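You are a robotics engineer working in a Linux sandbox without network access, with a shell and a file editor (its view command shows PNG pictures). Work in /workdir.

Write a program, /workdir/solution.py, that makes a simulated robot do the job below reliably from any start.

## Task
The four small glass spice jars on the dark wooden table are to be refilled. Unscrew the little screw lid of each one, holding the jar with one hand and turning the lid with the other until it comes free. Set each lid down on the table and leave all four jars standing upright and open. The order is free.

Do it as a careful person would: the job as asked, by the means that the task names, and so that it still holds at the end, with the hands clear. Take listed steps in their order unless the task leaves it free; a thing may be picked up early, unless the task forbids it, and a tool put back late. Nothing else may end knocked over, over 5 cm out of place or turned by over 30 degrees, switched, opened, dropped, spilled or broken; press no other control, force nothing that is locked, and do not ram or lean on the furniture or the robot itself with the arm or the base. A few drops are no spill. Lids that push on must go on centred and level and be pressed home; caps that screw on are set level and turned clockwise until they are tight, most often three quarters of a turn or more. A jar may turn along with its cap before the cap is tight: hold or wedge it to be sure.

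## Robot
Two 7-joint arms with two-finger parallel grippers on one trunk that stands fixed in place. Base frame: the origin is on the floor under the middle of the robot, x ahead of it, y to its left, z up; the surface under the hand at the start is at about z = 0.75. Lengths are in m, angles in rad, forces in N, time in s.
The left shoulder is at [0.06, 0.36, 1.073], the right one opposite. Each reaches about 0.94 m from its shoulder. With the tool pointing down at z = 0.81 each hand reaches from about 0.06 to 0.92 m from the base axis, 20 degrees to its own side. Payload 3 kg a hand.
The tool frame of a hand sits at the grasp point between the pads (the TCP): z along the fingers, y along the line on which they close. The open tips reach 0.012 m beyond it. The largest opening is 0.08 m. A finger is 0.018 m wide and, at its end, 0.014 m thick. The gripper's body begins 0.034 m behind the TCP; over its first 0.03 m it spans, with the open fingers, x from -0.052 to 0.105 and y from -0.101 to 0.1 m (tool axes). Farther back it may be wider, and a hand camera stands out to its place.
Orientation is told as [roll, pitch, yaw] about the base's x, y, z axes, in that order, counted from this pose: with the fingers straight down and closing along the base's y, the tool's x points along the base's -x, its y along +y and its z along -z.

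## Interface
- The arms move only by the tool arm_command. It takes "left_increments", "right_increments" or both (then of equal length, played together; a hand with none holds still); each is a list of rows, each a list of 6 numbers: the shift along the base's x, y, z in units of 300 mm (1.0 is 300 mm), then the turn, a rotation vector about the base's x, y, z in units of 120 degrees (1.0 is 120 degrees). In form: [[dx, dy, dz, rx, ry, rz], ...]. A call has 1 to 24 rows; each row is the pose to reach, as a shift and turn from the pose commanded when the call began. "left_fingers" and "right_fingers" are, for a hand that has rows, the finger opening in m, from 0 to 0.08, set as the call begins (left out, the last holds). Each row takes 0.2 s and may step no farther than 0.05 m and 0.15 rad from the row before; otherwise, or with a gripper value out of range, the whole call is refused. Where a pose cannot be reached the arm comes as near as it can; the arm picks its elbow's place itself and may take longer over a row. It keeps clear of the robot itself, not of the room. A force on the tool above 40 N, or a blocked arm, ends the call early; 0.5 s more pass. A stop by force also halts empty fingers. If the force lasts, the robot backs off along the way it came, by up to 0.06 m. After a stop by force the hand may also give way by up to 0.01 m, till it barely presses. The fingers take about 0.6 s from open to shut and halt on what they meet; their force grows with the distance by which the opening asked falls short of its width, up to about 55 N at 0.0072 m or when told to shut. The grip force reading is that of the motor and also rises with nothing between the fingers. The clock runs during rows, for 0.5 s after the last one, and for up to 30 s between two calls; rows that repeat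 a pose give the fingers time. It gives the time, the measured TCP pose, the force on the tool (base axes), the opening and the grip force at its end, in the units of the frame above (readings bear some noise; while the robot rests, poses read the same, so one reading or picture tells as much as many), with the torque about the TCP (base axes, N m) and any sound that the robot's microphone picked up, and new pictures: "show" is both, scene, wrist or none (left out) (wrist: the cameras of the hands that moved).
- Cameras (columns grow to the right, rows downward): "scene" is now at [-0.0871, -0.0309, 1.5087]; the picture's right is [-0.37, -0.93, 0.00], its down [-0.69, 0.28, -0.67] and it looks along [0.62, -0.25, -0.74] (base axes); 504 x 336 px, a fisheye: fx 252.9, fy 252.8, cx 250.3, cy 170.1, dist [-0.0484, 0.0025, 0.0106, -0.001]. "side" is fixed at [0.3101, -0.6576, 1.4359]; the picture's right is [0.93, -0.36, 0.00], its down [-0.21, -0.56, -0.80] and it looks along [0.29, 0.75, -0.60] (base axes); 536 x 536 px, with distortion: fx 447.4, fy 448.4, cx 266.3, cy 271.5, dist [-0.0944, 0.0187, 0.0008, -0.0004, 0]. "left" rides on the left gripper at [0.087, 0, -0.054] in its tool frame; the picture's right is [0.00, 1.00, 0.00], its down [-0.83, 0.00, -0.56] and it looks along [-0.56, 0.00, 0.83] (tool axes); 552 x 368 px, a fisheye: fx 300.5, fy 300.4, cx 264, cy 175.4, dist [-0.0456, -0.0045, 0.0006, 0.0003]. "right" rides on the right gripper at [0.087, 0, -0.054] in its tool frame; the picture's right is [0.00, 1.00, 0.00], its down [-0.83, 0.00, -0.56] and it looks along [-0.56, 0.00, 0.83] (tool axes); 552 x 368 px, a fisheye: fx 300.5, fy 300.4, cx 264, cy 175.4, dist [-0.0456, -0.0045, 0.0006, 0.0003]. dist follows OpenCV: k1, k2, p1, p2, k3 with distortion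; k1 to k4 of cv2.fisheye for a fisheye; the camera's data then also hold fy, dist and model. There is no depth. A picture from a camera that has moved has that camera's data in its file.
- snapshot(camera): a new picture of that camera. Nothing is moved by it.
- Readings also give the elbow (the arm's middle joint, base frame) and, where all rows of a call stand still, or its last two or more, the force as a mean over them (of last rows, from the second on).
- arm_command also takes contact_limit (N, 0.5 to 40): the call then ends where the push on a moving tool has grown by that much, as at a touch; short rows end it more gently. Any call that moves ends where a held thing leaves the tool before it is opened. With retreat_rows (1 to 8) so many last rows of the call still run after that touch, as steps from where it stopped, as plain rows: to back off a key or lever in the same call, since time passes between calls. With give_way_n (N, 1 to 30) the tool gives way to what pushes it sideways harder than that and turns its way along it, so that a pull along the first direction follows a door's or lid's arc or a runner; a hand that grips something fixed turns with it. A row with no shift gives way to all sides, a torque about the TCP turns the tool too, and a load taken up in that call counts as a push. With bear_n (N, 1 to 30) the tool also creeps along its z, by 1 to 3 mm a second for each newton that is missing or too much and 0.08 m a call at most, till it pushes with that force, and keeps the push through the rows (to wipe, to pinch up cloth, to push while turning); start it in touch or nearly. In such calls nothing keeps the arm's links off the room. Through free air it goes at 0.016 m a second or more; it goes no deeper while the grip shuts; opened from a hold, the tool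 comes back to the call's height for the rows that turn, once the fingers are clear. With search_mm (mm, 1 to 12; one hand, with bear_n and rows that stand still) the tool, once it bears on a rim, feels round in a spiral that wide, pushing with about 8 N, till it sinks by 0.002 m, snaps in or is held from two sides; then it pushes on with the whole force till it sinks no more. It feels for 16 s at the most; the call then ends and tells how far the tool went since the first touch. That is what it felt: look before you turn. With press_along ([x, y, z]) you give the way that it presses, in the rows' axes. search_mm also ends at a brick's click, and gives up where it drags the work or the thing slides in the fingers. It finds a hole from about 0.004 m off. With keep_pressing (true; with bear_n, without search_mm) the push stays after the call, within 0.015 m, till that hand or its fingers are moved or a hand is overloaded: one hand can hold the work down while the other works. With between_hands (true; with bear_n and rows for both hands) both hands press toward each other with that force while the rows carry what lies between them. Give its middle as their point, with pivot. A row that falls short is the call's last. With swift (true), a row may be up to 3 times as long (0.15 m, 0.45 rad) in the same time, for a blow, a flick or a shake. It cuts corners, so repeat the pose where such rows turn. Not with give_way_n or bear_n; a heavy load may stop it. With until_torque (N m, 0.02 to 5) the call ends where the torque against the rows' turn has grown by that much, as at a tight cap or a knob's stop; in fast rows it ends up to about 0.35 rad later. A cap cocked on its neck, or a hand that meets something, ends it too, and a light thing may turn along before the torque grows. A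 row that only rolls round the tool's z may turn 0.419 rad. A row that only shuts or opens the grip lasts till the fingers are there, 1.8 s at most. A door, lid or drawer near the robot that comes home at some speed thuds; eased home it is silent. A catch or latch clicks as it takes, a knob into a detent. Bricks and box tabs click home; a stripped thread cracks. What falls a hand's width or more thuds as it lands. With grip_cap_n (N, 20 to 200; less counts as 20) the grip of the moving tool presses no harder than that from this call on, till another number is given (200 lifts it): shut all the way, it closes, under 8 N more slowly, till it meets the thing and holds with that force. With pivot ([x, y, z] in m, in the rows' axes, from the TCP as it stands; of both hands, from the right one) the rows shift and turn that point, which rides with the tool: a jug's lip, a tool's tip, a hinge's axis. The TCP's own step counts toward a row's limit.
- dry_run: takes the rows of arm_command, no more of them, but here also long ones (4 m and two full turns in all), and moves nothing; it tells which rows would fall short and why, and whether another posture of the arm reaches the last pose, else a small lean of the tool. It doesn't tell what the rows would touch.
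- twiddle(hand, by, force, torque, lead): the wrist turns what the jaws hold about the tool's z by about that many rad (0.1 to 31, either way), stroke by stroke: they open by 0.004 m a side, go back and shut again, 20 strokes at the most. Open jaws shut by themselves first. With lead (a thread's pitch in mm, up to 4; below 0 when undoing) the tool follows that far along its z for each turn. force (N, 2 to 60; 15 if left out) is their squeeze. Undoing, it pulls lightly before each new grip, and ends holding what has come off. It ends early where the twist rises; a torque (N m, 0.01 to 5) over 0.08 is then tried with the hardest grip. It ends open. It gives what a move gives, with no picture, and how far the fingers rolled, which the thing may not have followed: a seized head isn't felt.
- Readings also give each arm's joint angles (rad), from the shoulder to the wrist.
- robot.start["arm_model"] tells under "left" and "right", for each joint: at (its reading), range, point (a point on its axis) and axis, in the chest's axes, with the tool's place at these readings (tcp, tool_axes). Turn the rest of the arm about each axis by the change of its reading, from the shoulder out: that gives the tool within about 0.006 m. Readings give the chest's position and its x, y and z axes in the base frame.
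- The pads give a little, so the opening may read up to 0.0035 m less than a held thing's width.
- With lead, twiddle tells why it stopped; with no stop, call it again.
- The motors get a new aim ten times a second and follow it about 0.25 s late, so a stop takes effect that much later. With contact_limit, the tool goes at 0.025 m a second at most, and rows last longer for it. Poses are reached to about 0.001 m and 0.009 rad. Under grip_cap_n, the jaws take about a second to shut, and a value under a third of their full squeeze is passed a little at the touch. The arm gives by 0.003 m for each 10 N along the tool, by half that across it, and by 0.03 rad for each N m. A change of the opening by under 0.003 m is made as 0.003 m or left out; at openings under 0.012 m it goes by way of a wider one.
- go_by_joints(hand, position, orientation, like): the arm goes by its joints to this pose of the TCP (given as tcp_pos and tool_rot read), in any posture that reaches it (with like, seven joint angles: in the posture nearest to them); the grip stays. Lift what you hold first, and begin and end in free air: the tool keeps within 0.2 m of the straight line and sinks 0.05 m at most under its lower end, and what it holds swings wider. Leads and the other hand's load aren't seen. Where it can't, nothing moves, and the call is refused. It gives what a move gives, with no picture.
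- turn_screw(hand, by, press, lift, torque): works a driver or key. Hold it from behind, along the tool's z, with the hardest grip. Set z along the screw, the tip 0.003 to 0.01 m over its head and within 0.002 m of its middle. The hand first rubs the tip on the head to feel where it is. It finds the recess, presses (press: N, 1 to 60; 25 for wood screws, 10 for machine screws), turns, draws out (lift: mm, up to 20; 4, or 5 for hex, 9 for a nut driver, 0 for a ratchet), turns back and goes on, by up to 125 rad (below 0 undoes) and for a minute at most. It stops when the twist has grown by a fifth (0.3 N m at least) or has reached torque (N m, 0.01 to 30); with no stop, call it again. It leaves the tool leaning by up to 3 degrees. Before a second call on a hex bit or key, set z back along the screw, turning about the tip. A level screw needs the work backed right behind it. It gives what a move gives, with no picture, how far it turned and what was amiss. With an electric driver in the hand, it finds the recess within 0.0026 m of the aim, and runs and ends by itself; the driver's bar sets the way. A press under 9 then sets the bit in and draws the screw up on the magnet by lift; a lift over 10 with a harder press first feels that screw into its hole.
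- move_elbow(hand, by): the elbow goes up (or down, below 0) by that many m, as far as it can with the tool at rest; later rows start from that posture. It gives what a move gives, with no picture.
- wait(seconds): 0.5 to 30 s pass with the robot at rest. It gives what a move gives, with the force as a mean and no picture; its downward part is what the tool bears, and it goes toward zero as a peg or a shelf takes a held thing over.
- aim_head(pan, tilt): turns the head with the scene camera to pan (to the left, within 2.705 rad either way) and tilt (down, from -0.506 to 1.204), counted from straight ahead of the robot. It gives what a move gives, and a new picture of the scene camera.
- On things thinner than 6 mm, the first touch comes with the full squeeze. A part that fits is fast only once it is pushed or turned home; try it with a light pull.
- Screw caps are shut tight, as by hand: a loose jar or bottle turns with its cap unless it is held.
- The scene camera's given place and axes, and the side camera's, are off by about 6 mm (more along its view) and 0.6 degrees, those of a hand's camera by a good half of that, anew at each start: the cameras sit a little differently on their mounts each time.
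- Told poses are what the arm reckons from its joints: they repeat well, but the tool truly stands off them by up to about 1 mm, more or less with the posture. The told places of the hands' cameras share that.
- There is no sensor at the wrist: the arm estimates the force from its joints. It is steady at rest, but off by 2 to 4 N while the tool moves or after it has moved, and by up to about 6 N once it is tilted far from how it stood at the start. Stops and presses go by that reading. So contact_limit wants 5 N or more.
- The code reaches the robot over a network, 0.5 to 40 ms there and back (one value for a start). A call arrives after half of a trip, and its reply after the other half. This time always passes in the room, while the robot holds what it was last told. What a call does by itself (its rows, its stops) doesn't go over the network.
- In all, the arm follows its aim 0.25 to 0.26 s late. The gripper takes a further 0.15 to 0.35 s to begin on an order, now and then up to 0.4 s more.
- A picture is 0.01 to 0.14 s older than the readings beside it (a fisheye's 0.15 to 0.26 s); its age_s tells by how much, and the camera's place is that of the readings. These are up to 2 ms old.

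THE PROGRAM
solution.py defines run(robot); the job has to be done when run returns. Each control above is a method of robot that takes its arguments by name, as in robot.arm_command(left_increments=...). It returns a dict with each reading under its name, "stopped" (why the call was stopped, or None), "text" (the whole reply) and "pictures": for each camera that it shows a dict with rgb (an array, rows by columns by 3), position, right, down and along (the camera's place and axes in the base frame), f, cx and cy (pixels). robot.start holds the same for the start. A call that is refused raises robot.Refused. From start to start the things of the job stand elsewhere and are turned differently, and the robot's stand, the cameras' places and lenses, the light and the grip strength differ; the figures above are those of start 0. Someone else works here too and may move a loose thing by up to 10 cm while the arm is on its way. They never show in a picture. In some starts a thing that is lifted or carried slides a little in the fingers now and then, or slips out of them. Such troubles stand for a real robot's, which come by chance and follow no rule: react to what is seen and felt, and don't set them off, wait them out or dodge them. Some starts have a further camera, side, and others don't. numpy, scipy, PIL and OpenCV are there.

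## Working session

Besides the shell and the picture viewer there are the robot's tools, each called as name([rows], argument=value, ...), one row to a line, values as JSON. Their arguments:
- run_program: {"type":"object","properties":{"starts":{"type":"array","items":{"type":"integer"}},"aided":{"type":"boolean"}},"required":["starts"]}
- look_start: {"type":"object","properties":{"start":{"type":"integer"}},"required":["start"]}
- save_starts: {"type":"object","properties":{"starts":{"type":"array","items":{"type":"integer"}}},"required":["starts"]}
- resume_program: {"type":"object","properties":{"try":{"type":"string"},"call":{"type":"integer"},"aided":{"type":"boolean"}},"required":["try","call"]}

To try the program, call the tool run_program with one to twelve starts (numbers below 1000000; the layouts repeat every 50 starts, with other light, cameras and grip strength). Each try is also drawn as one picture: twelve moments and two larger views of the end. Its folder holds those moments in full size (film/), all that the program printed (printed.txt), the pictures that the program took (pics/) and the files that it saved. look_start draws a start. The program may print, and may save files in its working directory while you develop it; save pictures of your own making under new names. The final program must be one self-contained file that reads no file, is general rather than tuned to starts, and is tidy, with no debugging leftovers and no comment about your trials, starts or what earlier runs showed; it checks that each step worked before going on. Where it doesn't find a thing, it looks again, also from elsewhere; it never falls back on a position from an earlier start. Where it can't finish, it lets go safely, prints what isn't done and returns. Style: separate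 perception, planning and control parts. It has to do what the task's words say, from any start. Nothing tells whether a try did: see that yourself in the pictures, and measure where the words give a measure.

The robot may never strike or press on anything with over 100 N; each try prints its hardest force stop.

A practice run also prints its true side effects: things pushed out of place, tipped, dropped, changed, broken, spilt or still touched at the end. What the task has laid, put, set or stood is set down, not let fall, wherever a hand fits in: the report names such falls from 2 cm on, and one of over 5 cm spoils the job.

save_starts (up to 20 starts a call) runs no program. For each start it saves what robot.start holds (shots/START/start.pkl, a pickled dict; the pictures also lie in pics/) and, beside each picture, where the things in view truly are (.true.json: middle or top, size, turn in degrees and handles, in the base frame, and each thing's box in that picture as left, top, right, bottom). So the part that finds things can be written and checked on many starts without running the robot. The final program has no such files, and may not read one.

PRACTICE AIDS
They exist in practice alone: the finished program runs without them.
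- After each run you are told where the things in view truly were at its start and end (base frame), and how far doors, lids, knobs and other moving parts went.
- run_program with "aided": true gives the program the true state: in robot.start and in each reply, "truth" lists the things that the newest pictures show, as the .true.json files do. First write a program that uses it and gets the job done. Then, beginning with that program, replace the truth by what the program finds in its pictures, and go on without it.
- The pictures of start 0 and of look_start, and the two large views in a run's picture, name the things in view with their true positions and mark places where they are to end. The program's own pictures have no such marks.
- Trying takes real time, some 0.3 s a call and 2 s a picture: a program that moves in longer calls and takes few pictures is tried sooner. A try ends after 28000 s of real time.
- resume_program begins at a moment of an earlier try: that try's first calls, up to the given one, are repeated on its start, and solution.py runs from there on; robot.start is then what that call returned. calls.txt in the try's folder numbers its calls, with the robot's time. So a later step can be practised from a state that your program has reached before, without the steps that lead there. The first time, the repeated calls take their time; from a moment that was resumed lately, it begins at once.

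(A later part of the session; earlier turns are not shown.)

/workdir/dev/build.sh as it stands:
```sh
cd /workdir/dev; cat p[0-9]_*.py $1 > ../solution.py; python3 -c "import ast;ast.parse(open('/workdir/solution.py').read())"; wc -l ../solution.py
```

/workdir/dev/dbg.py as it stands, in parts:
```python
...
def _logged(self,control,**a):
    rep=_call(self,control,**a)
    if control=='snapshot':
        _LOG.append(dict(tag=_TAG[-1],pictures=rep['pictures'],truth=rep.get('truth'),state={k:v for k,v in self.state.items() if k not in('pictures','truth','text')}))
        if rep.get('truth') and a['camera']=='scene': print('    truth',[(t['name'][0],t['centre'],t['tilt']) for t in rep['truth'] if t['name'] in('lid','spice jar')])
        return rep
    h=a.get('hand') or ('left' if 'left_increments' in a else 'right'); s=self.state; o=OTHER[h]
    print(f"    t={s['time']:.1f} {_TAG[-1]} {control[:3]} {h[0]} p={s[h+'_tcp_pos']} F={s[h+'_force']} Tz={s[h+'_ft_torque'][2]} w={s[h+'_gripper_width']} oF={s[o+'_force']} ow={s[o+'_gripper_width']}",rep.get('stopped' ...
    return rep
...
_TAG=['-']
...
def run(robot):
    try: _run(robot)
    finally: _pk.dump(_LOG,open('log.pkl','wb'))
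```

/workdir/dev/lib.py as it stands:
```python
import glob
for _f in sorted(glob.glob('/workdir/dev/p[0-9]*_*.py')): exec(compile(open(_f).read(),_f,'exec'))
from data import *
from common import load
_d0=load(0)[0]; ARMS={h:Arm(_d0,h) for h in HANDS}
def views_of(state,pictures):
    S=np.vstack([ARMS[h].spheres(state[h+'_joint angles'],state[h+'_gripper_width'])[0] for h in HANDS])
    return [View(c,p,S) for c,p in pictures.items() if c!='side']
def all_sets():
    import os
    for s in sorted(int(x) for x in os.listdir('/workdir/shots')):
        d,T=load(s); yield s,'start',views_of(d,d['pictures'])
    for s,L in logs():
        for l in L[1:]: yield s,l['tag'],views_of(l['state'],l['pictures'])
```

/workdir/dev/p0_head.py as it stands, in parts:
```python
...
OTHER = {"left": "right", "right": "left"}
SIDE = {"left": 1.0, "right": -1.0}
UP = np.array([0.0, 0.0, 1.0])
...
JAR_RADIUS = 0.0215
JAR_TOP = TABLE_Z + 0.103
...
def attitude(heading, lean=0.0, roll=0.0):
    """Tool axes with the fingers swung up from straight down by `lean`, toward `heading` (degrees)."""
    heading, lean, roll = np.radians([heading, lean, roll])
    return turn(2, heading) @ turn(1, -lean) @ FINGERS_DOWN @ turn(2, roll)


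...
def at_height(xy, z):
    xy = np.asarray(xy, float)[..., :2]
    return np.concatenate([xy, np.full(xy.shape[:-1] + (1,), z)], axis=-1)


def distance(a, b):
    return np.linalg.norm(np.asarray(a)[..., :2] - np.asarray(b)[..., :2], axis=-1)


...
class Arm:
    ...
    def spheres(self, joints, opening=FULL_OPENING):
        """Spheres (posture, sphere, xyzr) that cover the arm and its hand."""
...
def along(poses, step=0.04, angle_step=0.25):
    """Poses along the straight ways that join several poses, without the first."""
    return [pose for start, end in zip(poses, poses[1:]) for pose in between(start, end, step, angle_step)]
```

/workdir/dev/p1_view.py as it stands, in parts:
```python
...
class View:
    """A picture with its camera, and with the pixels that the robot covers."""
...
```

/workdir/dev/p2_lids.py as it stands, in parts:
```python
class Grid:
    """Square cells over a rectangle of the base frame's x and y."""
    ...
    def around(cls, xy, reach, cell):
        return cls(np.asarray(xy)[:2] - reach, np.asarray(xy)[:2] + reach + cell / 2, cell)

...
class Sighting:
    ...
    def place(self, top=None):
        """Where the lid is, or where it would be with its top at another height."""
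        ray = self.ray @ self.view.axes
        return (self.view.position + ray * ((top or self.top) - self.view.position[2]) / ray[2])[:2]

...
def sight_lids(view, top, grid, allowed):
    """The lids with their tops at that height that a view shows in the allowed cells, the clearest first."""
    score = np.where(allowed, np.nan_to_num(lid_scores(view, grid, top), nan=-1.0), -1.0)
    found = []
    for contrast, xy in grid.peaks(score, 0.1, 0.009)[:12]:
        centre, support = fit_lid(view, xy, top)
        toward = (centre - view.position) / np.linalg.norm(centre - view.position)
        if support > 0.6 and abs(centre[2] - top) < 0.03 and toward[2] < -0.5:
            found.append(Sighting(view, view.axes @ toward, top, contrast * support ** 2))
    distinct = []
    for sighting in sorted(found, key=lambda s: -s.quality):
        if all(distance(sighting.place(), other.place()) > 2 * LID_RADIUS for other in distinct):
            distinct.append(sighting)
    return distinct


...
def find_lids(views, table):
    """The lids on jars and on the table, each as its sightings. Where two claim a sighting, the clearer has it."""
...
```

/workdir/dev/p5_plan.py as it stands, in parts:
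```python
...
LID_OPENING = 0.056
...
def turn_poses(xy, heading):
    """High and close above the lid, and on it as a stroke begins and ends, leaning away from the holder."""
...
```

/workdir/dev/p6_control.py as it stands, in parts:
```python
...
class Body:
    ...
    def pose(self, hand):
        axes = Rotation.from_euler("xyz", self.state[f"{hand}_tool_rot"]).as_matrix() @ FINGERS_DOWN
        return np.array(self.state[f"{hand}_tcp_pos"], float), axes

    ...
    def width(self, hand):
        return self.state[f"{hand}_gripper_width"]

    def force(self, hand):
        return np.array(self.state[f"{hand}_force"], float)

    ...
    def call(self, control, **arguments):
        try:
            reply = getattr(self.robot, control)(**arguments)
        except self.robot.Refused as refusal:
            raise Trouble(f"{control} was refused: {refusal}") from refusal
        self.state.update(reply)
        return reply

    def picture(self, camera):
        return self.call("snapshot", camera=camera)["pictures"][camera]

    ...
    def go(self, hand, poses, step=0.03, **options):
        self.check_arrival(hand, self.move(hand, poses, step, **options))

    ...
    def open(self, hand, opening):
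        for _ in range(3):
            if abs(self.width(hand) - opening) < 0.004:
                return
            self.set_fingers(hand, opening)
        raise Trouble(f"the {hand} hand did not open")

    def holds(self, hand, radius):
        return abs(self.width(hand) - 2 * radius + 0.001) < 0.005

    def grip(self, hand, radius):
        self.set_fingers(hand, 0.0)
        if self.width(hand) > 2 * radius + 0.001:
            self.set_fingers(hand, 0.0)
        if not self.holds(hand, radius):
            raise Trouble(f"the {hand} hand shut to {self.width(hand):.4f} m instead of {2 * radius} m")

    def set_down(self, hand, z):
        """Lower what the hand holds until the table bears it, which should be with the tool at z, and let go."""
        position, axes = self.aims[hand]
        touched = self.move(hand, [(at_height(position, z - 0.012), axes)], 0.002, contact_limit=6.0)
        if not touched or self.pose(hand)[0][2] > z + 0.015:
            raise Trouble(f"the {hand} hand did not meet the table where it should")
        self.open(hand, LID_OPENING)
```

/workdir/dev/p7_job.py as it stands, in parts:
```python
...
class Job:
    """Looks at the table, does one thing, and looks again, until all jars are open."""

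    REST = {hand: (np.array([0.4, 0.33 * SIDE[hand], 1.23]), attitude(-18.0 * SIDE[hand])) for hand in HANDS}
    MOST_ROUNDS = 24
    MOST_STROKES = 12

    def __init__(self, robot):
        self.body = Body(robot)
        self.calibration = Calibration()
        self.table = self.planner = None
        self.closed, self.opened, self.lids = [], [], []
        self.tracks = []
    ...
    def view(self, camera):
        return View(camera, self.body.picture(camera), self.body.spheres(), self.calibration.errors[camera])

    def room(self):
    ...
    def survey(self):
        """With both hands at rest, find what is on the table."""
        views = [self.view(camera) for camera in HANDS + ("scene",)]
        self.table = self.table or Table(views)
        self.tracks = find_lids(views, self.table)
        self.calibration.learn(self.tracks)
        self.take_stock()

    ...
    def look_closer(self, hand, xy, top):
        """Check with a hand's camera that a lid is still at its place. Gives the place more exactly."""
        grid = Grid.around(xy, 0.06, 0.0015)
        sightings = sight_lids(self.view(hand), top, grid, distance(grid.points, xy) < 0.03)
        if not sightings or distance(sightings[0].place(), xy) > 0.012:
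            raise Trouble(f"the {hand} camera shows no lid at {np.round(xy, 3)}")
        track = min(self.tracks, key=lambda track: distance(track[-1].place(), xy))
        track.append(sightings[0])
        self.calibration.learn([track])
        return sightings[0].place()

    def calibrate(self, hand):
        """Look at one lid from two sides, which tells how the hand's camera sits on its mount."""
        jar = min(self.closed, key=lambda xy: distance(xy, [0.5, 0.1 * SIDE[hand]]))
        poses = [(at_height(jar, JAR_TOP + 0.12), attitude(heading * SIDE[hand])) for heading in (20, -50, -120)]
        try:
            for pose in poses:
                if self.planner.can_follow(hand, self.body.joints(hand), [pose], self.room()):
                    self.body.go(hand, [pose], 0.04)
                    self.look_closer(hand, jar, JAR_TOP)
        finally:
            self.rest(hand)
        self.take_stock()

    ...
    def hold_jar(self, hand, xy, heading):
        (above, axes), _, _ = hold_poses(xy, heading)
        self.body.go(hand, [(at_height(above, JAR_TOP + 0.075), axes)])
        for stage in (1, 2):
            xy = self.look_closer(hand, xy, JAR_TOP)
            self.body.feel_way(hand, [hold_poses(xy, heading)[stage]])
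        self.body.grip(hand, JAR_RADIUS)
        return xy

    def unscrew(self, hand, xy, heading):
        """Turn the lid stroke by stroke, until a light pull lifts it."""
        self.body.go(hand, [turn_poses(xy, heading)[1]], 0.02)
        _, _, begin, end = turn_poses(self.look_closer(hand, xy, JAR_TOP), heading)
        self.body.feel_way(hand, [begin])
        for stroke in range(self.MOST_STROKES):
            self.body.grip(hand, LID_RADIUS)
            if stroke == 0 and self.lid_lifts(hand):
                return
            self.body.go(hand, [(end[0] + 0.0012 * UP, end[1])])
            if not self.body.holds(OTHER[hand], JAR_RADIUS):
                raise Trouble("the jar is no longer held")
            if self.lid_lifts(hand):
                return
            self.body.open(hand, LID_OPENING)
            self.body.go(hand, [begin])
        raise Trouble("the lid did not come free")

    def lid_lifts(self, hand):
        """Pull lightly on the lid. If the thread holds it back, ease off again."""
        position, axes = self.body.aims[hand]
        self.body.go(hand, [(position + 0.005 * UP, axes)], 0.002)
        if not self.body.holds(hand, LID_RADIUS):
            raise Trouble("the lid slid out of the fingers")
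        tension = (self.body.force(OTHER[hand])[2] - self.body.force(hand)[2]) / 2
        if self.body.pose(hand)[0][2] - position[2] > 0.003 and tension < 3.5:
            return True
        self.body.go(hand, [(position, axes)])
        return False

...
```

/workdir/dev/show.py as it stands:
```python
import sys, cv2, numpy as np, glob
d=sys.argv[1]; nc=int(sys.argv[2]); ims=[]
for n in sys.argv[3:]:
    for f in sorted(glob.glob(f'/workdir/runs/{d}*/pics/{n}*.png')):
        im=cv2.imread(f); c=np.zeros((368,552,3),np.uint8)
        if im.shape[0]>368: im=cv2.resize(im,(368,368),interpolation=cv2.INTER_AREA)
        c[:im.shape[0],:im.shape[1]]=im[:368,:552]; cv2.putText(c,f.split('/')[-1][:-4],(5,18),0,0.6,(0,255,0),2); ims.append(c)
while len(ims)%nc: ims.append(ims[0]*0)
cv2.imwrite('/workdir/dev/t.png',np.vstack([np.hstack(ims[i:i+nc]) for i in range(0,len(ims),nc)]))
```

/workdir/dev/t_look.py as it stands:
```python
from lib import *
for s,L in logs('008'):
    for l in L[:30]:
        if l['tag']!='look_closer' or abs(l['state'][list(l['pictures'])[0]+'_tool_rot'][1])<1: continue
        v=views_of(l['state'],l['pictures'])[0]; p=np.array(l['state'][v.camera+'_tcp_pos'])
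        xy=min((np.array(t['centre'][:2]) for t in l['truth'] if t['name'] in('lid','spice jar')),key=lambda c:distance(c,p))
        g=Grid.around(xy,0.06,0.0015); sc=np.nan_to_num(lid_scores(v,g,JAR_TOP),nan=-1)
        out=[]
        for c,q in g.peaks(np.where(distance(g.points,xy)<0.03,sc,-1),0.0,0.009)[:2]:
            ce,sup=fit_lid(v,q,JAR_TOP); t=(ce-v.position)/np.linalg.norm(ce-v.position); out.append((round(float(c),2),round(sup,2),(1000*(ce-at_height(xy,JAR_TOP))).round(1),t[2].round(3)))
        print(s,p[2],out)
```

run_program(starts=[7,57], aided=true)

```text
start 7: the program ran to its end; ended at 584 s after 410 calls; force stops 0; side effects: none; picture: runs/009_start7/film.png
truly, at the start (base frame, m): spice jar middle [0.494, -0.224, 0.8], turned 105.0 degrees; spice jar middle [0.36, -0.099, 0.8], turned -22.0 degrees; spice jar middle [0.523, 0.164, 0.8], turned -139.0 degrees; spice jar middle [0.673, -0.088, 0.8], turned 169.0 degrees; lid middle [0.494, -0.224, 0.844], turned 105.0 degrees; lid middle [0.523, 0.164, 0.844], turned -139.0 degrees; lid middle [0.36, -0.099, 0.844], turned -22.0 degrees; lid middle [0.673, -0.088, 0.844], turned 169.0 degrees; quince middle [0.825, 0.292, 0.795], turned -172.0 degrees; walnut middle [0.835, 0.035, 0.772], turned -96.0 degrees; walnut middle [0.854, 0.077, 0.771], turned -77.0 degrees; quince middle [0.822, 0.388, 0.797], turned -155.0 degrees; walnut middle [0.897, 0.122, 0.772], turned 70.0 degrees; walnut middle [0.876, 0.033, 0.771], turned -169.0 degrees; quince middle [0.918, 0.293, 0.797], turned -20.0 degrees; pumpkin middle [0.476, 0.528, 0.837], turned -89.0 degrees
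truly, at the end (base frame, m): spice jar middle [0.489, -0.232, 0.8], turned 85.0 degrees; spice jar middle [0.36, -0.099, 0.8], turned -22.0 degrees; spice jar middle [0.523, 0.164, 0.8], turned -139.0 degrees; spice jar middle [0.673, -0.088, 0.8], turned 169.0 degrees; lid middle [0.489, -0.232, 0.844], turned 85.0 degrees; lid middle [0.36, -0.099, 0.844], turned -22.0 degrees; lid middle [0.673, -0.088, 0.844], turned 169.0 degrees; walnut middle [0.849, -0.094, 0.771], turned 31.0 degrees; walnut middle [0.835, -0.048, 0.771], turned -179.0 degrees; lid middle [0.523, 0.164, 0.844], turned -139.0 degrees; walnut middle [0.892, -0.062, 0.771], turned -169.0 degrees; walnut middle [0.872, -0.017, 0.771], turned 30.0 degrees
0 A 0.0423 44.2 1.1 [0. 0.] 0
1 B 0.0423 43.6 2.5 [-3.  0.] 0
2 C 0.0427 22.2 1.1 [1. 0.] 0
3 A 0.0423 44.0 1.3 [0. 0.] 0
4 B 0.0423 44.4 2.0 [-2.  0.] 0
5 C 0.0427 23.2 1.2 [-15.  -2.] 0
6 A 0.0413 44.0 1.1 [1. 0.] 0
7 B 0.0413 43.8 2.2 [1. 0.] 0
8 C 0.0416 22.6 1.1 [0. 0.] 0
9 A 0.0413 43.8 1.1 [1. 0.] 0
10 B 0.0413 44.2 2.2 [ 1. -1.] 0
11 C 0.0413 22.8 1.3 [1. 0.] 0
12 A 0.0413 44.0 1.1 [ 0. -1.] 0
13 B 0.0413 44.3 2.3 [1. 0.] 0
14 C 0.0413 22.8 1.2 [0. 0.] 0
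15 A 0.0413 43.9 1.1 [1. 0.] 0
16 B 0.0413 43.9 2.5 [0. 0.] 0
17 C 0.0413 22.4 1.1 [ 0. -1.] 0
18 A 0.0413 43.6 1.2 [0. 0.] 0
19 B 0.0413 44.0 2.5 [1. 0.] 0
20 C 0.0413 22.5 1.1 [1. 0.] 0
21 A 0.0413 44.0 1.1 [ 0. -1.] 0
22 B 0.0413 44.3 2.6 [1. 0.] 0
23 C 0.0416 22.9 1.1 [1. 0.] 0
24 A 0.0413 44.8 1.1 [ 0. -1.] 0
25 B 0.0413 44.0 2.3 [1. 0.] 0
26 C 0.0416 23.2 1.2 [0. 0.] 0
27 A 0.0413 43.7 1.3 [1. 0.] 0
28 B 0.0413 44.3 2.5 [0. 0.] 0
29 C 0.0416 23.0 1.1 [0. 0.] 0
30 A 0.0413 44.4 1.1 [0. 0.] 0
31 B 0.0413 44.0 2.5 [0. 0.] 0
32 C 0.0413 22.4 1.1 [0. 0.] 0
33 A 0.0413 44.1 1.1 [0. 0.] 0
34 B 0.0413 43.8 2.2 [0. 0.] 0
35 C 0.0413 22.0 1.1 [0. 0.] 0
36 A 0.0413 44.4 1.1 [0. 0.] 0
37 B 0.0413 44.5 2.2 [0. 0.] 0
38 C 0.0413 21.3 1.1 [0. 0.] 0
39 A 0.0413 44.7 1.2 [0. 0.] 0
40 B 0.0413 44.4 2.2 [0. 0.] 0
41 C 0.0413 22.3 1.1 [ 0. -1.] 0
42 A 0.0413 44.0 1.1 [1. 0.] 0
43 B 0.0416 43.9 2.2 [-1.  0.] 0
44 C 0.0413 23.4 1.2 [1. 0.] 0
45 A 0.0413 43.8 1.1 [0. 0.] 0
46 B 0.0413 44.3 2.0 [0. 0.] 0
47 C 0.0413 22.7 1.1 [0. 0.] 0
48 A 0.0413 43.7 1.1 [0. 0.] 0
49 B 0.0413 43.9 2.6 [0. 0.] 0
50 C 0.0413 22.3 1.1 [0. 0.] 0
51 A 0.0413 44.0 1.1 [0. 0.] 0
52 B 0.0413 43.9 2.0 [0. 0.] 0
53 C 0.0413 22.6 1.2 [0. 0.] 0
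54 A 0.0413 43.6 1.3 [0. 0.] 0
55 B 0.0413 44.1 2.2 [0. 0.] 0
56 C 0.0413 22.3 1.1 [0. 0.] 0
57 A 0.0413 44.1 1.2 [0. 0.] 0
58 B 0.0413 44.1 2.5 [0. 0.] 0
59 C 0.0413 23.1 1.3 [0. 0.] 0
60 A 0.0413 43.2 1.1 [0. 0.] 0
61 B 0.0413 43.6 2.3 [0. 0.] 0
62 C 0.0413 22.5 1.3 [0. 0.] 0
63 A 0.0413 44.3 1.1 [0. 0.] 0
64 B 0.0413 43.8 2.2 [0. 0.] 0
65 C 0.0413 22.7 1.1 [0. 0.] 0
66 A 0.0413 43.7 1.1 [0. 0.] 0
67 B 0.0413 44.3 2.2 [0. 0.] 0
68 C 0.0413 22.4 1.1 [0. 0.] 0
69 A 0.0413 44.3 1.1 [0. 0.] 0
70 B 0.0413 43.7 2.3 [0. 0.] 0
71 C 0.0413 23.1 1.1 [0. 0.] 0
72 A 0.0413 43.6 1.3 [0. 0.] 0
73 B 0.0413 43.7 2.2 [0. 0.] 0
74 C 0.0413 22.2 1.1 [0. 0.] 0

start 57: the program ran to its end; ended at 578 s after 410 calls; force stops 0; side effects: none; picture: runs/009_start57/film.png
truly, at the start (base frame, m): spice jar middle [0.494, -0.224, 0.8], turned 105.0 degrees; spice jar middle [0.36, -0.099, 0.8], turned -22.0 degrees; spice jar middle [0.523, 0.164, 0.8], turned -139.0 degrees; spice jar middle [0.673, -0.088, 0.8], turned 169.0 degrees; lid middle [0.523, 0.164, 0.844], turned -139.0 degrees; lid middle [0.494, -0.224, 0.844], turned 105.0 degrees; lid middle [0.36, -0.099, 0.844], turned -22.0 degrees; lid middle [0.673, -0.088, 0.844], turned 169.0 degrees; quince middle [0.825, 0.292, 0.795], turned -172.0 degrees; walnut middle [0.854, 0.077, 0.771], turned -77.0 degrees
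truly, at the end (base frame, m): spice jar middle [0.507, -0.232, 0.8], turned 119.0 degrees; spice jar middle [0.36, -0.099, 0.8], turned -22.0 degrees; spice jar middle [0.523, 0.164, 0.8], turned -139.0 degrees; spice jar middle [0.673, -0.088, 0.8], turned 169.0 degrees; lid middle [0.507, -0.232, 0.844], turned 119.0 degrees; lid middle [0.36, -0.099, 0.844], turned -22.0 degrees; lid middle [0.673, -0.088, 0.844], turned 169.0 degrees; walnut middle [0.849, -0.094, 0.771], turned 31.0 degrees; walnut middle [0.835, -0.048, 0.771], turned -179.0 degrees; lid middle [0.523, 0.164, 0.844], turned -139.0 degrees; walnut middle [0.892, -0.062, 0.771], turned -169.0 degrees; walnut middle [0.835, 0.035, 0.772], turned -96.0 degrees; walnut middle [0.872, -0.017, 0.771], turned 30.0 degrees
0 A 0.0421 45.2 1.1 [0. 0.] 0
1 B 0.0421 44.8 2.2 [0. 0.] 0
2 C 0.0424 22.4 1.1 [0. 0.] 0
3 A 0.0421 45.0 1.1 [0. 0.] 0
4 B 0.0421 44.7 2.2 [0. 0.] 0
5 C 0.0424 22.2 1.1 [0. 0.] 0
6 A 0.0421 44.7 1.3 [0. 0.] 0
7 B 0.0421 45.0 2.5 [0. 0.] 0
8 C 0.0424 22.3 1.1 [0. 0.] 0
9 A 0.0421 45.1 1.1 [0. 0.] 0
10 B 0.0421 44.6 2.5 [0. 0.] 0
11 C 0.0424 22.6 1.1 [0. 0.] 0
12 A 0.0421 45.1 1.1 [0. 0.] 0
13 B 0.0421 44.9 2.2 [0. 0.] 0
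14 C 0.0424 22.4 1.1 [0. 0.] 0
15 A 0.0421 45.2 1.3 [0. 0.] 0
16 B 0.0421 44.9 2.4 [0. 0.] 0
17 C 0.0424 22.3 1.1 [0. 0.] 0
18 A 0.0421 44.7 1.1 [0. 0.] 0
19 B 0.0421 45.4 2.2 [0. 0.] 0
20 C 0.0424 22.6 1.1 [0. 0.] 0
21 A 0.0421 44.7 1.1 [0. 0.] 0
22 B 0.0421 45.1 2.0 [0. 0.] 0
23 C 0.0424 22.3 1.1 [0. 0.] 0
24 A 0.0421 44.7 1.1 [0. 0.] 0
25 B 0.0421 44.4 2.4 [0. 0.] 0
26 C 0.0424 21.9 1.1 [0. 0.] 0
27 A 0.0421 44.3 1.1 [0. 0.] 0
28 B 0.0421 45.1 2.2 [0. 0.] 0
29 C 0.0424 22.8 1.1 [0. 0.] 0
30 A 0.0421 44.7 1.1 [0. 0.] 0
31 B 0.0421 45.2 2.2 [0. 0.] 0
32 C 0.0424 22.0 1.1 [0. 0.] 0
33 A 0.0421 44.8 1.1 [0. 0.] 0
34 B 0.0421 45.6 2.3 [0. 0.] 0
35 C 0.0424 22.3 0.9 [0. 0.] 0
36 A 0.0421 44.8 1.1 [0. 0.] 0
37 B 0.0421 44.7 2.2 [0. 0.] 0
38 C 0.0424 21.9 1.1 [0. 0.] 0
39 A 0.0421 44.9 1.1 [ 0. -1.] 0
40 B 0.0421 45.0 2.2 [0. 0.] 0
41 C 0.0424 22.6 1.1 [0. 0.] 0
42 A 0.0421 45.4 1.1 [13. -7.] 0
43 B 0.0418 45.1 2.2 [0. 0.] 0
44 C 0.0421 22.3 1.1 [0. 0.] 0
45 A 0.0418 45.2 1.1 [0. 0.] 0
46 B 0.0418 45.0 2.0 [0. 0.] 0
47 C 0.0421 23.0 0.9 [0. 0.] 0
48 A 0.0418 44.8 1.3 [0. 0.] 0
49 B 0.0418 44.6 2.2 [0. 0.] 0
50 C 0.0421 21.3 1.1 [0. 0.] 0
51 A 0.0418 44.7 1.3 [0. 0.] 0
52 B 0.0418 44.5 2.2 [0. 0.] 0
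53 C 0.0421 22.7 1.1 [0. 0.] 0
54 A 0.0418 45.1 1.1 [0. 0.] 0
55 B 0.0418 45.0 2.2 [0. 0.] 0
56 C 0.0421 22.4 1.1 [0. 0.] 0
57 A 0.0418 45.1 1.2 [0. 0.] 0
58 B 0.0418 44.8 2.5 [0. 0.] 0
59 C 0.0421 22.9 1.3 [0. 0.] 0
60 A 0.0418 45.0 1.1 [0. 0.] 0
61 B 0.0418 44.7 2.2 [0. 0.] 0
62 C 0.0421 22.7 1.3 [0. 0.] 0
63 A 0.0418 44.7 1.1 [0. 0.] 0
64 B 0.0418 44.6 2.4 [0. 0.] 0
65 C 0.0421 22.8 1.3 [0. 0.] 0
66 A 0.0418 45.0 1.1 [0. 0.] 0
67 B 0.0418 44.8 2.1 [0. 0.] 0
68 C 0.0421 22.6 1.1 [0. 0.] 0
69 A 0.0418 45.0 1.1 [0. 0.] 0
70 B 0.0418 44.7 2.2 [0. 0.] 0
71 C 0.0421 22.0 1.3 [0. 0.] 0
72 A 0.0418 44.9 1.1 [0. 0.] 0
73 B 0.0418 45.3 2.2 [0. 0.] 0
74 C 0.0421 22.4 0.9 [0. 0.] 0
```

```bash
cd /workdir/dev; python3 - <<'E'
def sub(f,*pairs):
    s=open(f).read()
    for a,b in pairs:
        assert s.count(a)==1,(f,a,s.count(a)); s=s.replace(a,b)
    open(f,'w').write(s)
open('ed.py','w').write('''def sub(f,*pairs):
    s=open(f).read()
    for a,b in pairs:
        assert s.count(a)==1,(f,a,s.count(a)); s=s.replace(a,b)
    open(f,'w').write(s)
''')
sub('p2_lids.py',("toward[2] < -0.5","toward[2] < -0.4"))
sub('p6_control.py',('''    def holds(self''','''    def let_go(self, hand, opening):
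        """Ease the grip before opening, so that a light thing that clings to a pad isn't dragged along."""
        if self.width(hand) < opening - 0.009:
            self.open(hand, self.width(hand) + 0.006)
        self.open(hand, opening)

    def holds(self'''),('''        self.open(hand, LID_OPENING)''','''        self.let_go(hand, LID_OPENING)'''),
('''    def picture(self''','''    def settle(self):
        self.call("wait", seconds=0.5)

    def picture(self'''))
sub('p7_job.py',('''        finally:
            self.body.open(hand, opening)''','''        finally:
            self.body.let_go(hand, opening)'''),
('''        self.body.grip(hand, JAR_RADIUS)
        return xy''','''        self.body.grip(hand, JAR_RADIUS)
        return self.look_closer(hand, xy, JAR_TOP)'''),
('''        self.body.go(hand, [turn_poses(xy, heading)[1]], 0.02)
        _, _, begin, end = turn_poses(self.look_closer(hand, xy, JAR_TOP), heading)
''','''        _, above, begin, end = turn_poses(xy, heading)
        self.body.go(hand, [above], 0.02)
'''),('''        grid = Grid.around(xy, 0.06, 0.0015)
''','''        self.body.settle()
        grid = Grid.around(xy, 0.06, 0.0015)
'''),('''        views = [self.view(camera) for''','''        self.body.settle()
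        views = [self.view(camera) for'''),("MOST_ROUNDS = 24","MOST_ROUNDS = 7"))
sub('dbg.py',("    h=a.get('hand')","    if control=='wait': return rep\n    h=a.get('hand')"),
("    finally: _pk.dump(_LOG,open('log.pkl','wb'))","""    finally:
        _pk.dump(_LOG,open('log.pkl','wb')); _F.close()"""),
("_LOG=[]\n","""_LOG=[]
import builtins as _b
_F=open('trace.txt','w')
def print(*a):
    _b.print(*a,file=_F,flush=True)
    if not(str(a[0]).startswith(' ') or str(a[0])[:4].isupper()): _b.print(*a)
"""))
E
sh build.sh dbg.py
```

```text
1249 ../solution.py
```

run_program(starts=[7,0], aided=true)

```text
start 7: the program ran to its end; ended at 367 s after 232 calls; force stops 0; side effects: none; picture: runs/010_start7/film.png
truly, at the start (base frame, m): spice jar middle [0.494, -0.224, 0.8], turned 105.0 degrees; spice jar middle [0.36, -0.099, 0.8], turned -22.0 degrees; spice jar middle [0.523, 0.164, 0.8], turned -139.0 degrees; spice jar middle [0.673, -0.088, 0.8], turned 169.0 degrees; lid middle [0.494, -0.224, 0.844], turned 105.0 degrees; lid middle [0.523, 0.164, 0.844], turned -139.0 degrees; lid middle [0.36, -0.099, 0.844], turned -22.0 degrees; lid middle [0.673, -0.088, 0.844], turned 169.0 degrees; quince middle [0.825, 0.292, 0.795], turned -172.0 degrees; walnut middle [0.835, 0.035, 0.772], turned -96.0 degrees; walnut middle [0.854, 0.077, 0.771], turned -77.0 degrees; quince middle [0.822, 0.388, 0.797], turned -155.0 degrees; walnut middle [0.897, 0.122, 0.772], turned 70.0 degrees; walnut middle [0.876, 0.033, 0.771], turned -169.0 degrees; quince middle [0.918, 0.293, 0.797], turned -20.0 degrees; pumpkin middle [0.476, 0.528, 0.837], turned -89.0 degrees
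truly, at the end (base frame, m): spice jar middle [0.494, -0.224, 0.8], turned 104.0 degrees; spice jar middle [0.361, -0.1, 0.8], turned -24.0 degrees; spice jar middle [0.523, 0.164, 0.8], turned -139.0 degrees; spice jar middle [0.674, -0.089, 0.8], turned 169.0 degrees; lid middle [0.494, -0.224, 0.844], turned 104.0 degrees; lid middle [0.523, 0.164, 0.844], turned -139.0 degrees
Starting over from a new look, because the right camera shows no lid at [ 0.673 -0.088].
Starting over from a new look, because the right camera shows no lid at [ 0.673 -0.088].
Starting over from a new look, because the right camera shows no lid at [ 0.673 -0.089].
Starting over from a new look, because the right camera shows no lid at [ 0.674 -0.089].
Starting over from a new look, because the right camera shows no lid at [ 0.494 -0.224].

start 0: the program ran to its end; ended at 359 s after 232 calls; force stops 0; side effects: spice jar was pushed out of place; picture: runs/010_start0/film.png
truly, at the start (base frame, m): spice jar middle [0.486, 0.12, 0.8], turned 124.0 degrees; spice jar middle [0.492, -0.051, 0.8], turned -77.0 degrees; spice jar middle [0.609, 0.015, 0.8], turned 79.0 degrees; spice jar middle [0.82, -0.206, 0.8], turned -10.0 degrees; lid middle [0.486, 0.12, 0.844], turned 124.0 degrees; lid middle [0.609, 0.015, 0.844], turned 79.0 degrees; lid middle [0.492, -0.051, 0.844], turned -77.0 degrees; lid middle [0.82, -0.206, 0.844], turned -10.0 degrees; quince middle [0.864, 0.326, 0.795], turned -169.0 degrees; pumpkin middle [0.502, 0.543, 0.837], turned -86.0 degrees; quince middle [0.855, 0.422, 0.797], turned -152.0 degrees; walnut middle [0.887, 0.07, 0.772], turned -93.0 degrees; walnut middle [0.945, 0.161, 0.772], turned 73.0 degrees; quince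 middle [0.957, 0.332, 0.797], turned -17.0 degrees; walnut middle [0.929, 0.07, 0.771], turned -166.0 degrees; quince middle [0.849, 0.516, 0.797], turned -50.0 degrees
truly, at the end (base frame, m): spice jar middle [0.486, 0.12, 0.8], turned 124.0 degrees; spice jar middle [0.492, -0.051, 0.8], turned -77.0 degrees; spice jar middle [0.609, 0.015, 0.8], turned 80.0 degrees; spice jar middle [0.681, -0.162, 0.8], turned -10.0 degrees; lid middle [0.486, 0.12, 0.844], turned 124.0 degrees
Starting over from a new look, because the right camera shows no lid at [ 0.68 -0.16].
Starting over from a new look, because the right camera shows no lid at [ 0.68 -0.16].
Starting over from a new look, because the right camera shows no lid at [ 0.681 -0.161].
Starting over from a new look, because the right camera shows no lid at [ 0.492 -0.051].
```

```bash
cd /workdir/dev; grep -E "^(OPEN|LOOK|Start|SURV|LID)" ../runs/010_start7/trace.txt | cut -c1-170 | sed -n 8,24p;  sed -i "s/logs('008')/logs('010')/; s/L\[:30\]/L[:20]/" t_look.py; python3 t_look.py | cut -c1-150 | head -20; ls ../runs/010_start7/pics | grep png | sed -n 14,22p | tr '\n' ' '
```

```text
OPEN_JAR [0.36, -0.099] holder left -80.0
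LOOK_CLOSER left [0.36, -0.0999] d=[-0.1, -1.1]
LOOK_CLOSER left [0.3602, -0.0996] d=[0.2, 0.3]
LOOK_CLOSER left [0.36, -0.0996] d=[-0.2, 0.0]
LID_LIFTS False
LID_LIFTS False
LID_LIFTS False
LID_LIFTS False
LID_LIFTS True
SURVEY t=128 closed [[0.673, -0.089], [0.522, 0.163], [0.494, -0.225], [0.344, -0.089]] lids [[0.561, -0.081], [0.365, -0.072]] open [[0.36, -0.1]] q [(3, 1.86), (3, 1.77
OPEN_JAR [0.673, -0.089] holder right 80.0
LOOK_CLOSER right [0.6727, -0.0883] d=[-0.8, 0.4]
LOOK_CLOSER right [0.6731, -0.0878] d=[0.5, 0.5]
Starting over from a new look, because the right camera shows no lid at [ 0.673 -0.088].
SURVEY t=156 closed [[0.673, -0.088], [0.522, 0.163], [0.494, -0.224]] lids [[0.56, -0.08], [0.393, -0.106], [0.364, -0.072]] open [[0.36, -0.1]] q [(3, 1.87), (3, 1.79),
OPEN_JAR [0.673, -0.088] holder right 80.0
LOOK_CLOSER right [0.673, -0.0882] d=[-0.2, 0.1]
0 0.9279 [(0.77, 0.93, array([-0.1, -2.6, -2.4]), np.float64(-0.895)), (0.04, 0.0, array([-12.9,  25.8,   0.1]), np.float64(-0.822))]
0 0.8134 [(0.86, 1.0, array([ 0.3, -3.9,  0.7]), np.float64(-0.51)), (0.11, 0.36, array([-8.2, 16.7,  0.5]), np.float64(-0.425))]
0 0.8133 [(0.08, 0.26, array([ 3.9, 13.5, -7.1]), np.float64(-0.651)), (0.06, 0.26, array([-7.6,  9.9, -7.8]), np.float64(-0.664))]
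0 0.9277 [(0.76, 0.95, array([ 0.3, -2.6, -2.5]), np.float64(-0.896)), (0.04, 0.12, array([ 24.7, -13.9,  16.9]), np.float64(-0.901))]
7 0.928 [(0.88, 0.98, array([-1.2, -2.2, -7.7]), np.float64(-0.888)), (0.05, 0.07, array([ -8.1, -30.5,  -1.7]), np.float64(-0.817))]
7 0.8132 [(0.73, 1.0, array([-1.3, -1.2, -4.7]), np.float64(-0.518)), (0.06, 0.26, array([ 12.4, -16.3,   2.9]), np.float64(-0.394))]
7 0.8131 [(0.19, 0.31, array([  6.2, -11.5,  -0.3]), np.float64(-0.591)), (0.06, 0.19, array([ 16.9, -15.4,  -0.1]), np.float64(-0.55))]
7 0.9282 [(0.79, 0.98, array([-0.9, -0.8, -5.2]), np.float64(-0.891)), (0.07, 0.12, array([ 15.1, -16.8,  -0.4]), np.float64(-0.91))]
7 0.8129 [(0.85, 1.0, array([-0.6, -2.1, -1.3]), np.float64(-0.51)), (0.15, 0.33, array([ 6.7, 14.8,  2.3]), np.float64(-0.413))]
7 0.8129 [(0.13, 0.26, array([ 6.7, 11. , -6.8]), np.float64(-0.644)), (0.03, 0.17, array([10.9, 17.4,  1.4]), np.float64(-0.541))]
029_right.png 037_left.png 041_left.png 046_left.png 098_left.png 099_right.png 100_scene.png 106_right.png 110_right.png 
```

```bash
cd /workdir/dev; grep -A64 "OPEN_JAR" ../runs/010_start7/trace.txt | sed -n 10,64p | sed 's/ arm / /; s/ ow=.*\(stopped\)/ \1/; s/ ow=0.0[0-9]*//' | cut -c5-150; python3 show.py 010_start7 3 098 099 100
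```

```text
_CLOSER left [0.36, -0.0996] d=[-0.2, 0.0]
t=54.2 open_jar r p=[0.3999, -0.33, 1.2302] F=[0.4, -0.1, -1.4] Tz=-0.14 w=0.056 oF=[6.1, -1.3, 1.2]  
t=56.1 open_jar go_ r p=[0.367, -0.1379, 1.0001] F=[-0.3, -0.2, 1.3] Tz=0.12 w=0.056 oF=[6.2, -0.1, 1.6]  
t=57.8 unscrew r p=[0.3623, -0.1147, 0.9] F=[-0.6, 0.4, 0.1] Tz=0.0 w=0.056 oF=[5.3, -0.7, 1.9]  
t=60.4 unscrew r p=[0.3606, -0.0996, 0.8497] F=[0.6, -0.7, 1.3] Tz=0.06 w=0.056 oF=[5.7, -0.9, 1.6]  
t=62.2 unscrew r p=[0.3602, -0.0992, 0.85] F=[0.1, -0.9, 1.3] Tz=0.02 w=0.0381 oF=[6.3, -0.6, 1.8]  
t=63.3 lid_lifts r p=[0.36, -0.0992, 0.8522] F=[0.3, -1.6, -8.3] Tz=-0.02 w=0.0381 oF=[5.2, 1.6, 9.7]  
t=64.0 lid_lifts r p=[0.3603, -0.0991, 0.8502] F=[-1.3, 0.0, -1.2] Tz=0.01 w=0.0381 oF=[6.8, -0.9, 3.9]  
LIFTS False
t=66.8 unscrew r p=[0.3602, -0.0997, 0.8508] F=[0.4, 2.0, 0.0] Tz=-0.08 w=0.0381 oF=[5.1, -1.6, 2.3]  
t=67.9 lid_lifts r p=[0.3598, -0.1, 0.8532] F=[2.9, 0.8, -10.8] Tz=-0.09 w=0.0381 oF=[3.4, -0.4, 9.8]  
t=68.6 lid_lifts r p=[0.3601, -0.0992, 0.8508] F=[2.5, 0.8, -2.2] Tz=-0.04 w=0.0381 oF=[4.7, -0.5, 2.4]  
LIFTS False
t=69.7 unscrew r p=[0.3601, -0.0992, 0.8508] F=[1.4, 0.4, -0.3] Tz=-0.06 w=0.056 oF=[6.1, -0.2, 2.6]  
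t=72.4 unscrew r p=[0.36, -0.0999, 0.85] F=[0.8, -0.3, -0.6] Tz=-0.01 w=0.056 oF=[6.3, -0.4, 2.1]  
t=74.0 unscrew r p=[0.3597, -0.0997, 0.8503] F=[0.9, -0.2, -0.3] Tz=0.03 w=0.0378 oF=[6.2, -0.5, 2.4]  
t=76.7 unscrew r p=[0.3604, -0.0997, 0.851] F=[-0.3, 1.8, -1.6] Tz=-0.21 w=0.0378 oF=[4.6, -0.5, 2.0]  
t=77.8 lid_lifts r p=[0.3603, -0.1003, 0.8534] F=[0.7, 1.1, -10.2] Tz=-0.16 w=0.0378 oF=[3.9, 0.3, 9.7]  
t=78.6 lid_lifts r p=[0.3606, -0.0993, 0.851] F=[-0.6, -0.1, -2.2] Tz=-0.1 w=0.0378 oF=[5.4, 1.3, 2.5]  
LIFTS False
t=79.5 unscrew r p=[0.3601, -0.0994, 0.851] F=[-2.9, 0.6, 0.0] Tz=-0.07 w=0.056 oF=[7.3, 0.5, 1.8]  
t=82.2 unscrew r p=[0.3603, -0.0995, 0.8506] F=[-1.6, 0.2, -1.7] Tz=-0.02 w=0.056 oF=[7.0, -0.1, 1.9]  
t=83.9 unscrew r p=[0.3599, -0.0995, 0.8501] F=[-1.4, 0.5, -1.8] Tz=0.0 w=0.0388 oF=[7.5, -0.3, 2.3]  
t=86.6 unscrew r p=[0.3603, -0.0999, 0.8507] F=[1.2, -0.1, -0.6] Tz=-0.16 w=0.0388 oF=[4.4, -0.1, 2.4]  
t=87.7 lid_lifts r p=[0.3601, -0.1003, 0.854] F=[2.6, -1.5, -7.7] Tz=-0.12 w=0.0388 oF=[2.5, 1.9, 6.5]  
t=88.4 lid_lifts r p=[0.3607, -0.0995, 0.8515] F=[1.2, -0.5, 1.8] Tz=0.02 w=0.0388 oF=[5.6, 0.7, -2.1]  
LIFTS False
t=89.5 unscrew r p=[0.3598, -0.0997, 0.8517] F=[0.8, 0.5, -0.7] Tz=0.09 w=0.0556 oF=[5.8, -0.3, 0.2]  
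t=92.3 unscrew r p=[0.36, -0.0997, 0.85] F=[-0.6, 1.8, 0.3] Tz=0.01 w=0.0556 oF=[6.7, -0.3, 1.0]  
t=93.9 unscrew r p=[0.3602, -0.0997, 0.85] F=[-0.8, 1.2, 0.5] Tz=0.04 w=0.0392 oF=[5.8, -0.2, 1.0]  
t=96.6 unscrew r p=[0.3605, -0.1, 0.8513] F=[0.1, 0.2, -1.6] Tz=0.06 w=0.0392 oF=[5.9, -1.4, 0.1]  
t=97.7 lid_lifts r p=[0.3599, -0.0996, 0.8567] F=[-1.4, 0.5, -2.3] Tz=-0.05 w=0.0392 oF=[5.9, -1.4, 0.2]  
LIFTS True
t=99.1 lay_lid_down r p=[0.3595, -0.0999, 0.8863] F=[-0.1, 0.5, -1.7] Tz=-0.09 w=0.0392 oF=[6.0, -1.4, 0.0]  
t=101.8 lay_lid_down r p=[0.5595, -0.08, 0.8862] F=[-2.3, 1.2, -1.3] Tz=-0.15 w=0.0392 oF=[5.7, -1.3, 0.2]  
t=106.5 lay_lid_down r p=[0.56, -0.0802, 0.7801] F=[-1.0, 0.6, 2.2] Tz=0.03 w=0.0392 oF=[5.7, -1.5, 0.3]  
t=109.2 lay_lid_down r p=[0.5598, -0.0803, 0.7645] F=[-1.0, 2.1, 1.6] Tz=0.03 w=0.0392 oF=[5.9, -1.7, 0.1] stopped in row 11 (right hand): the for
t=110.6 lay_lid_down r p=[0.5598, -0.0803, 0.7645] F=[-1.0, 1.9, 1.8] Tz=0.03 w=0.0451 oF=[5.8, -1.7, 0.2]  
t=111.7 lay_lid_down r p=[0.5599, -0.0803, 0.7645] F=[-0.9, 2.0, 2.0] Tz=0.04 w=0.056 oF=[5.9, -1.7, 0.1]  
t=114.6 open_jar r p=[0.5597, -0.0798, 0.9999] F=[0.7, -0.3, -0.7] Tz=-0.08 w=0.056 oF=[6.2, -2.1, -0.1]  
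t=117.8 rest go_ r p=[0.4, -0.3305, 1.23] F=[1.9, 2.9, -1.6] Tz=-0.08 w=0.056 oF=[6.0, -0.5, 0.7]  
t=119.0 open_jar l p=[0.3599, -0.0978, 0.8127] F=[5.9, -0.5, 1.9] Tz=-0.12 w=0.0479 oF=[1.6, 2.9, -1.7]  
t=120.1 open_jar l p=[0.3599, -0.0978, 0.8127] F=[6.1, -0.4, 2.0] Tz=-0.15 w=0.07 oF=[1.5, 2.8, -1.4]  
t=122.6 open_jar l p=[0.3603, -0.0973, 0.9995] F=[5.9, 0.0, 2.3] Tz=-0.24 w=0.07 oF=[-0.2, 2.5, -0.5]  
t=126.6 rest go_ l p=[0.3995, 0.3303, 1.2306] F=[1.2, -0.6, -0.9] Tz=0.0 w=0.07 oF=[-0.9, 0.7, -0.7]  
truth [('s', [0.494, -0.224, 0.8], 0), ('s', [0.361, -0.1, 0.8], 0), ('s', [0.523, 0.164, 0.8], 0), ('s', [0.673, -0.088, 0.8], 0), ('l', [0.494, 
EY t=128 closed [[0.673, -0.089], [0.522, 0.163], [0.494, -0.225], [0.344, -0.089]] lids [[0.561, -0.081], [0.365, -0.072]] open [[0.36, -0.1]] q 
_JAR [0.673, -0.089] holder right 80.0
t=130.7 open_jar r p=[0.4003, -0.3302, 1.2299] F=[-0.9, 0.8, -0.7] Tz=-0.09 w=0.07 oF=[1.3, -0.1, -0.9]  
t=134.0 open_jar go_ r p=[0.6675, -0.123, 0.9998] F=[-2.6, 0.0, 2.4] Tz=-0.48 w=0.07 oF=[0.9, -0.7, 0.8]  
t=135.1 hold_jar r p=[0.6675, -0.1238, 0.9284] F=[-0.7, 1.7, 1.1] Tz=-0.24 w=0.07 oF=[0.8, -1.5, 0.5]  
_CLOSER right [0.6727, -0.0883] d=[-0.8, 0.4]
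t=141.5 hold_jar r p=[0.6665, -0.1226, 0.813] F=[-1.6, 0.6, 3.2] Tz=-0.2 w=0.07 oF=[0.1, -0.8, 0.8]  
_CLOSER right [0.6731, -0.0878] d=[0.5, 0.5]
t=144.7 hold_jar r p=[0.6728, -0.0898, 0.8128] F=[-2.0, -0.8, 0.0] Tz=-0.34 w=0.07 oF=[0.4, -0.8, 0.9]  
```

View /workdir/dev/t.png

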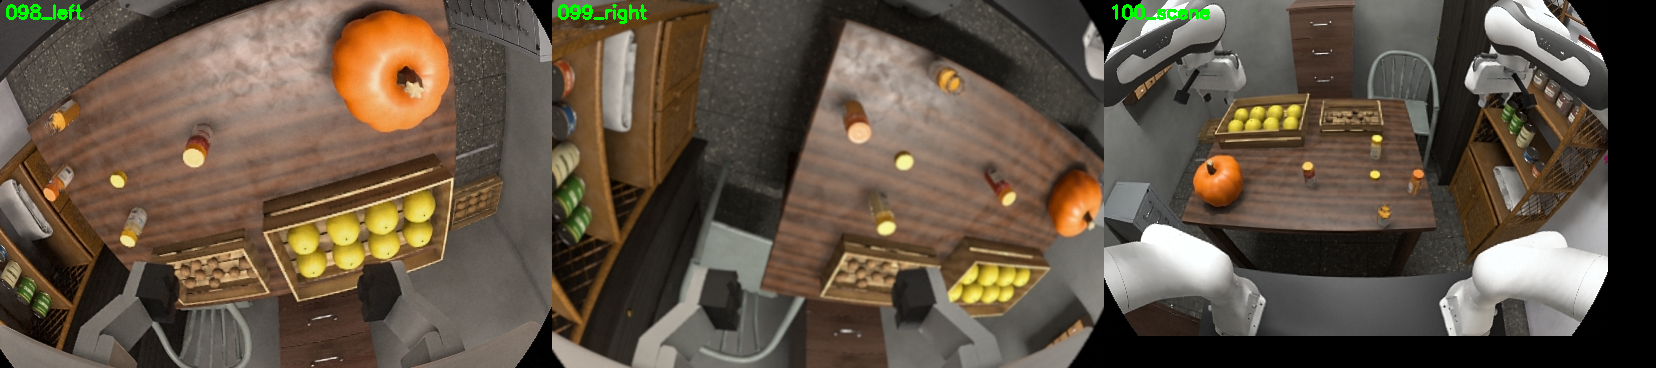

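```bash
cd /workdir/dev; python3 - <<'E'
from ed import sub
sub('p7_job.py',('''        return View(camera, self.body.picture(camera), self.body.spheres(), self.calibration.errors[camera])
''','''        spheres = self.body.spheres()
        above_jars = spheres[spheres[:, 2] + spheres[:, 3] > JAR_TOP]
        return View(camera, self.body.picture(camera), above_jars, self.calibration.errors[camera])
'''),
('''        self.body.go(hand, [(position + 0.005 * UP, axes)], 0.002)
''','''
        def height_and_tension():
            return np.array([self.body.pose(hand)[0][2], (self.body.force(OTHER[hand]) - self.body.force(hand))[2] / 2])

        before = height_and_tension()
        self.body.go(hand, [(position + 0.005 * UP, axes)], 0.002)
        rise, tension = height_and_tension() - before
'''),
('''        tension = (self.body.force(OTHER[hand])[2] - self.body.force(hand)[2]) / 2
        if self.body.pose(hand)[0][2] - position[2] > 0.003 and tension < 3.5:
''','''        if rise > 0.0035 and tension < 3.0:
'''),
('''        self.tracks = find_lids(views, self.table)
''','''        self.tracks = find_lids(views, self.table)
        self.tracks = [t for t in self.tracks if sum(s.quality for s in t if not any(distance(s.place(z),xy)<0.03 for xy in self.opened for z in (0.76,0.79,0.82,0.85)))>0.3]
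'''),("MOST_ROUNDS = 7","MOST_ROUNDS = 9"))
E
cat > e5.py <<'E'

_work=Job.work
def _w(self):
    _work(self)
    _TAG.append('top')
    for xy in self.opened:
        h='left' if xy[1]>0 else 'right'
        self.body.open(h,0.056)
        for hd,z in ((0,0.96),(-50*SIDE[h],0.893)):
            self.body.go(h,[(at_height(xy,0.96),attitude(hd)),(at_height(xy,z),attitude(hd))],0.04); self.body.settle(); self.view(h)
        self.body.go(h,[(at_height(xy,1.0),attitude(0)),self.REST[h]],0.04)
Job.work=_w
E
sh build.sh "dbg.py e5.py"
```

```text
1269 ../solution.py
```

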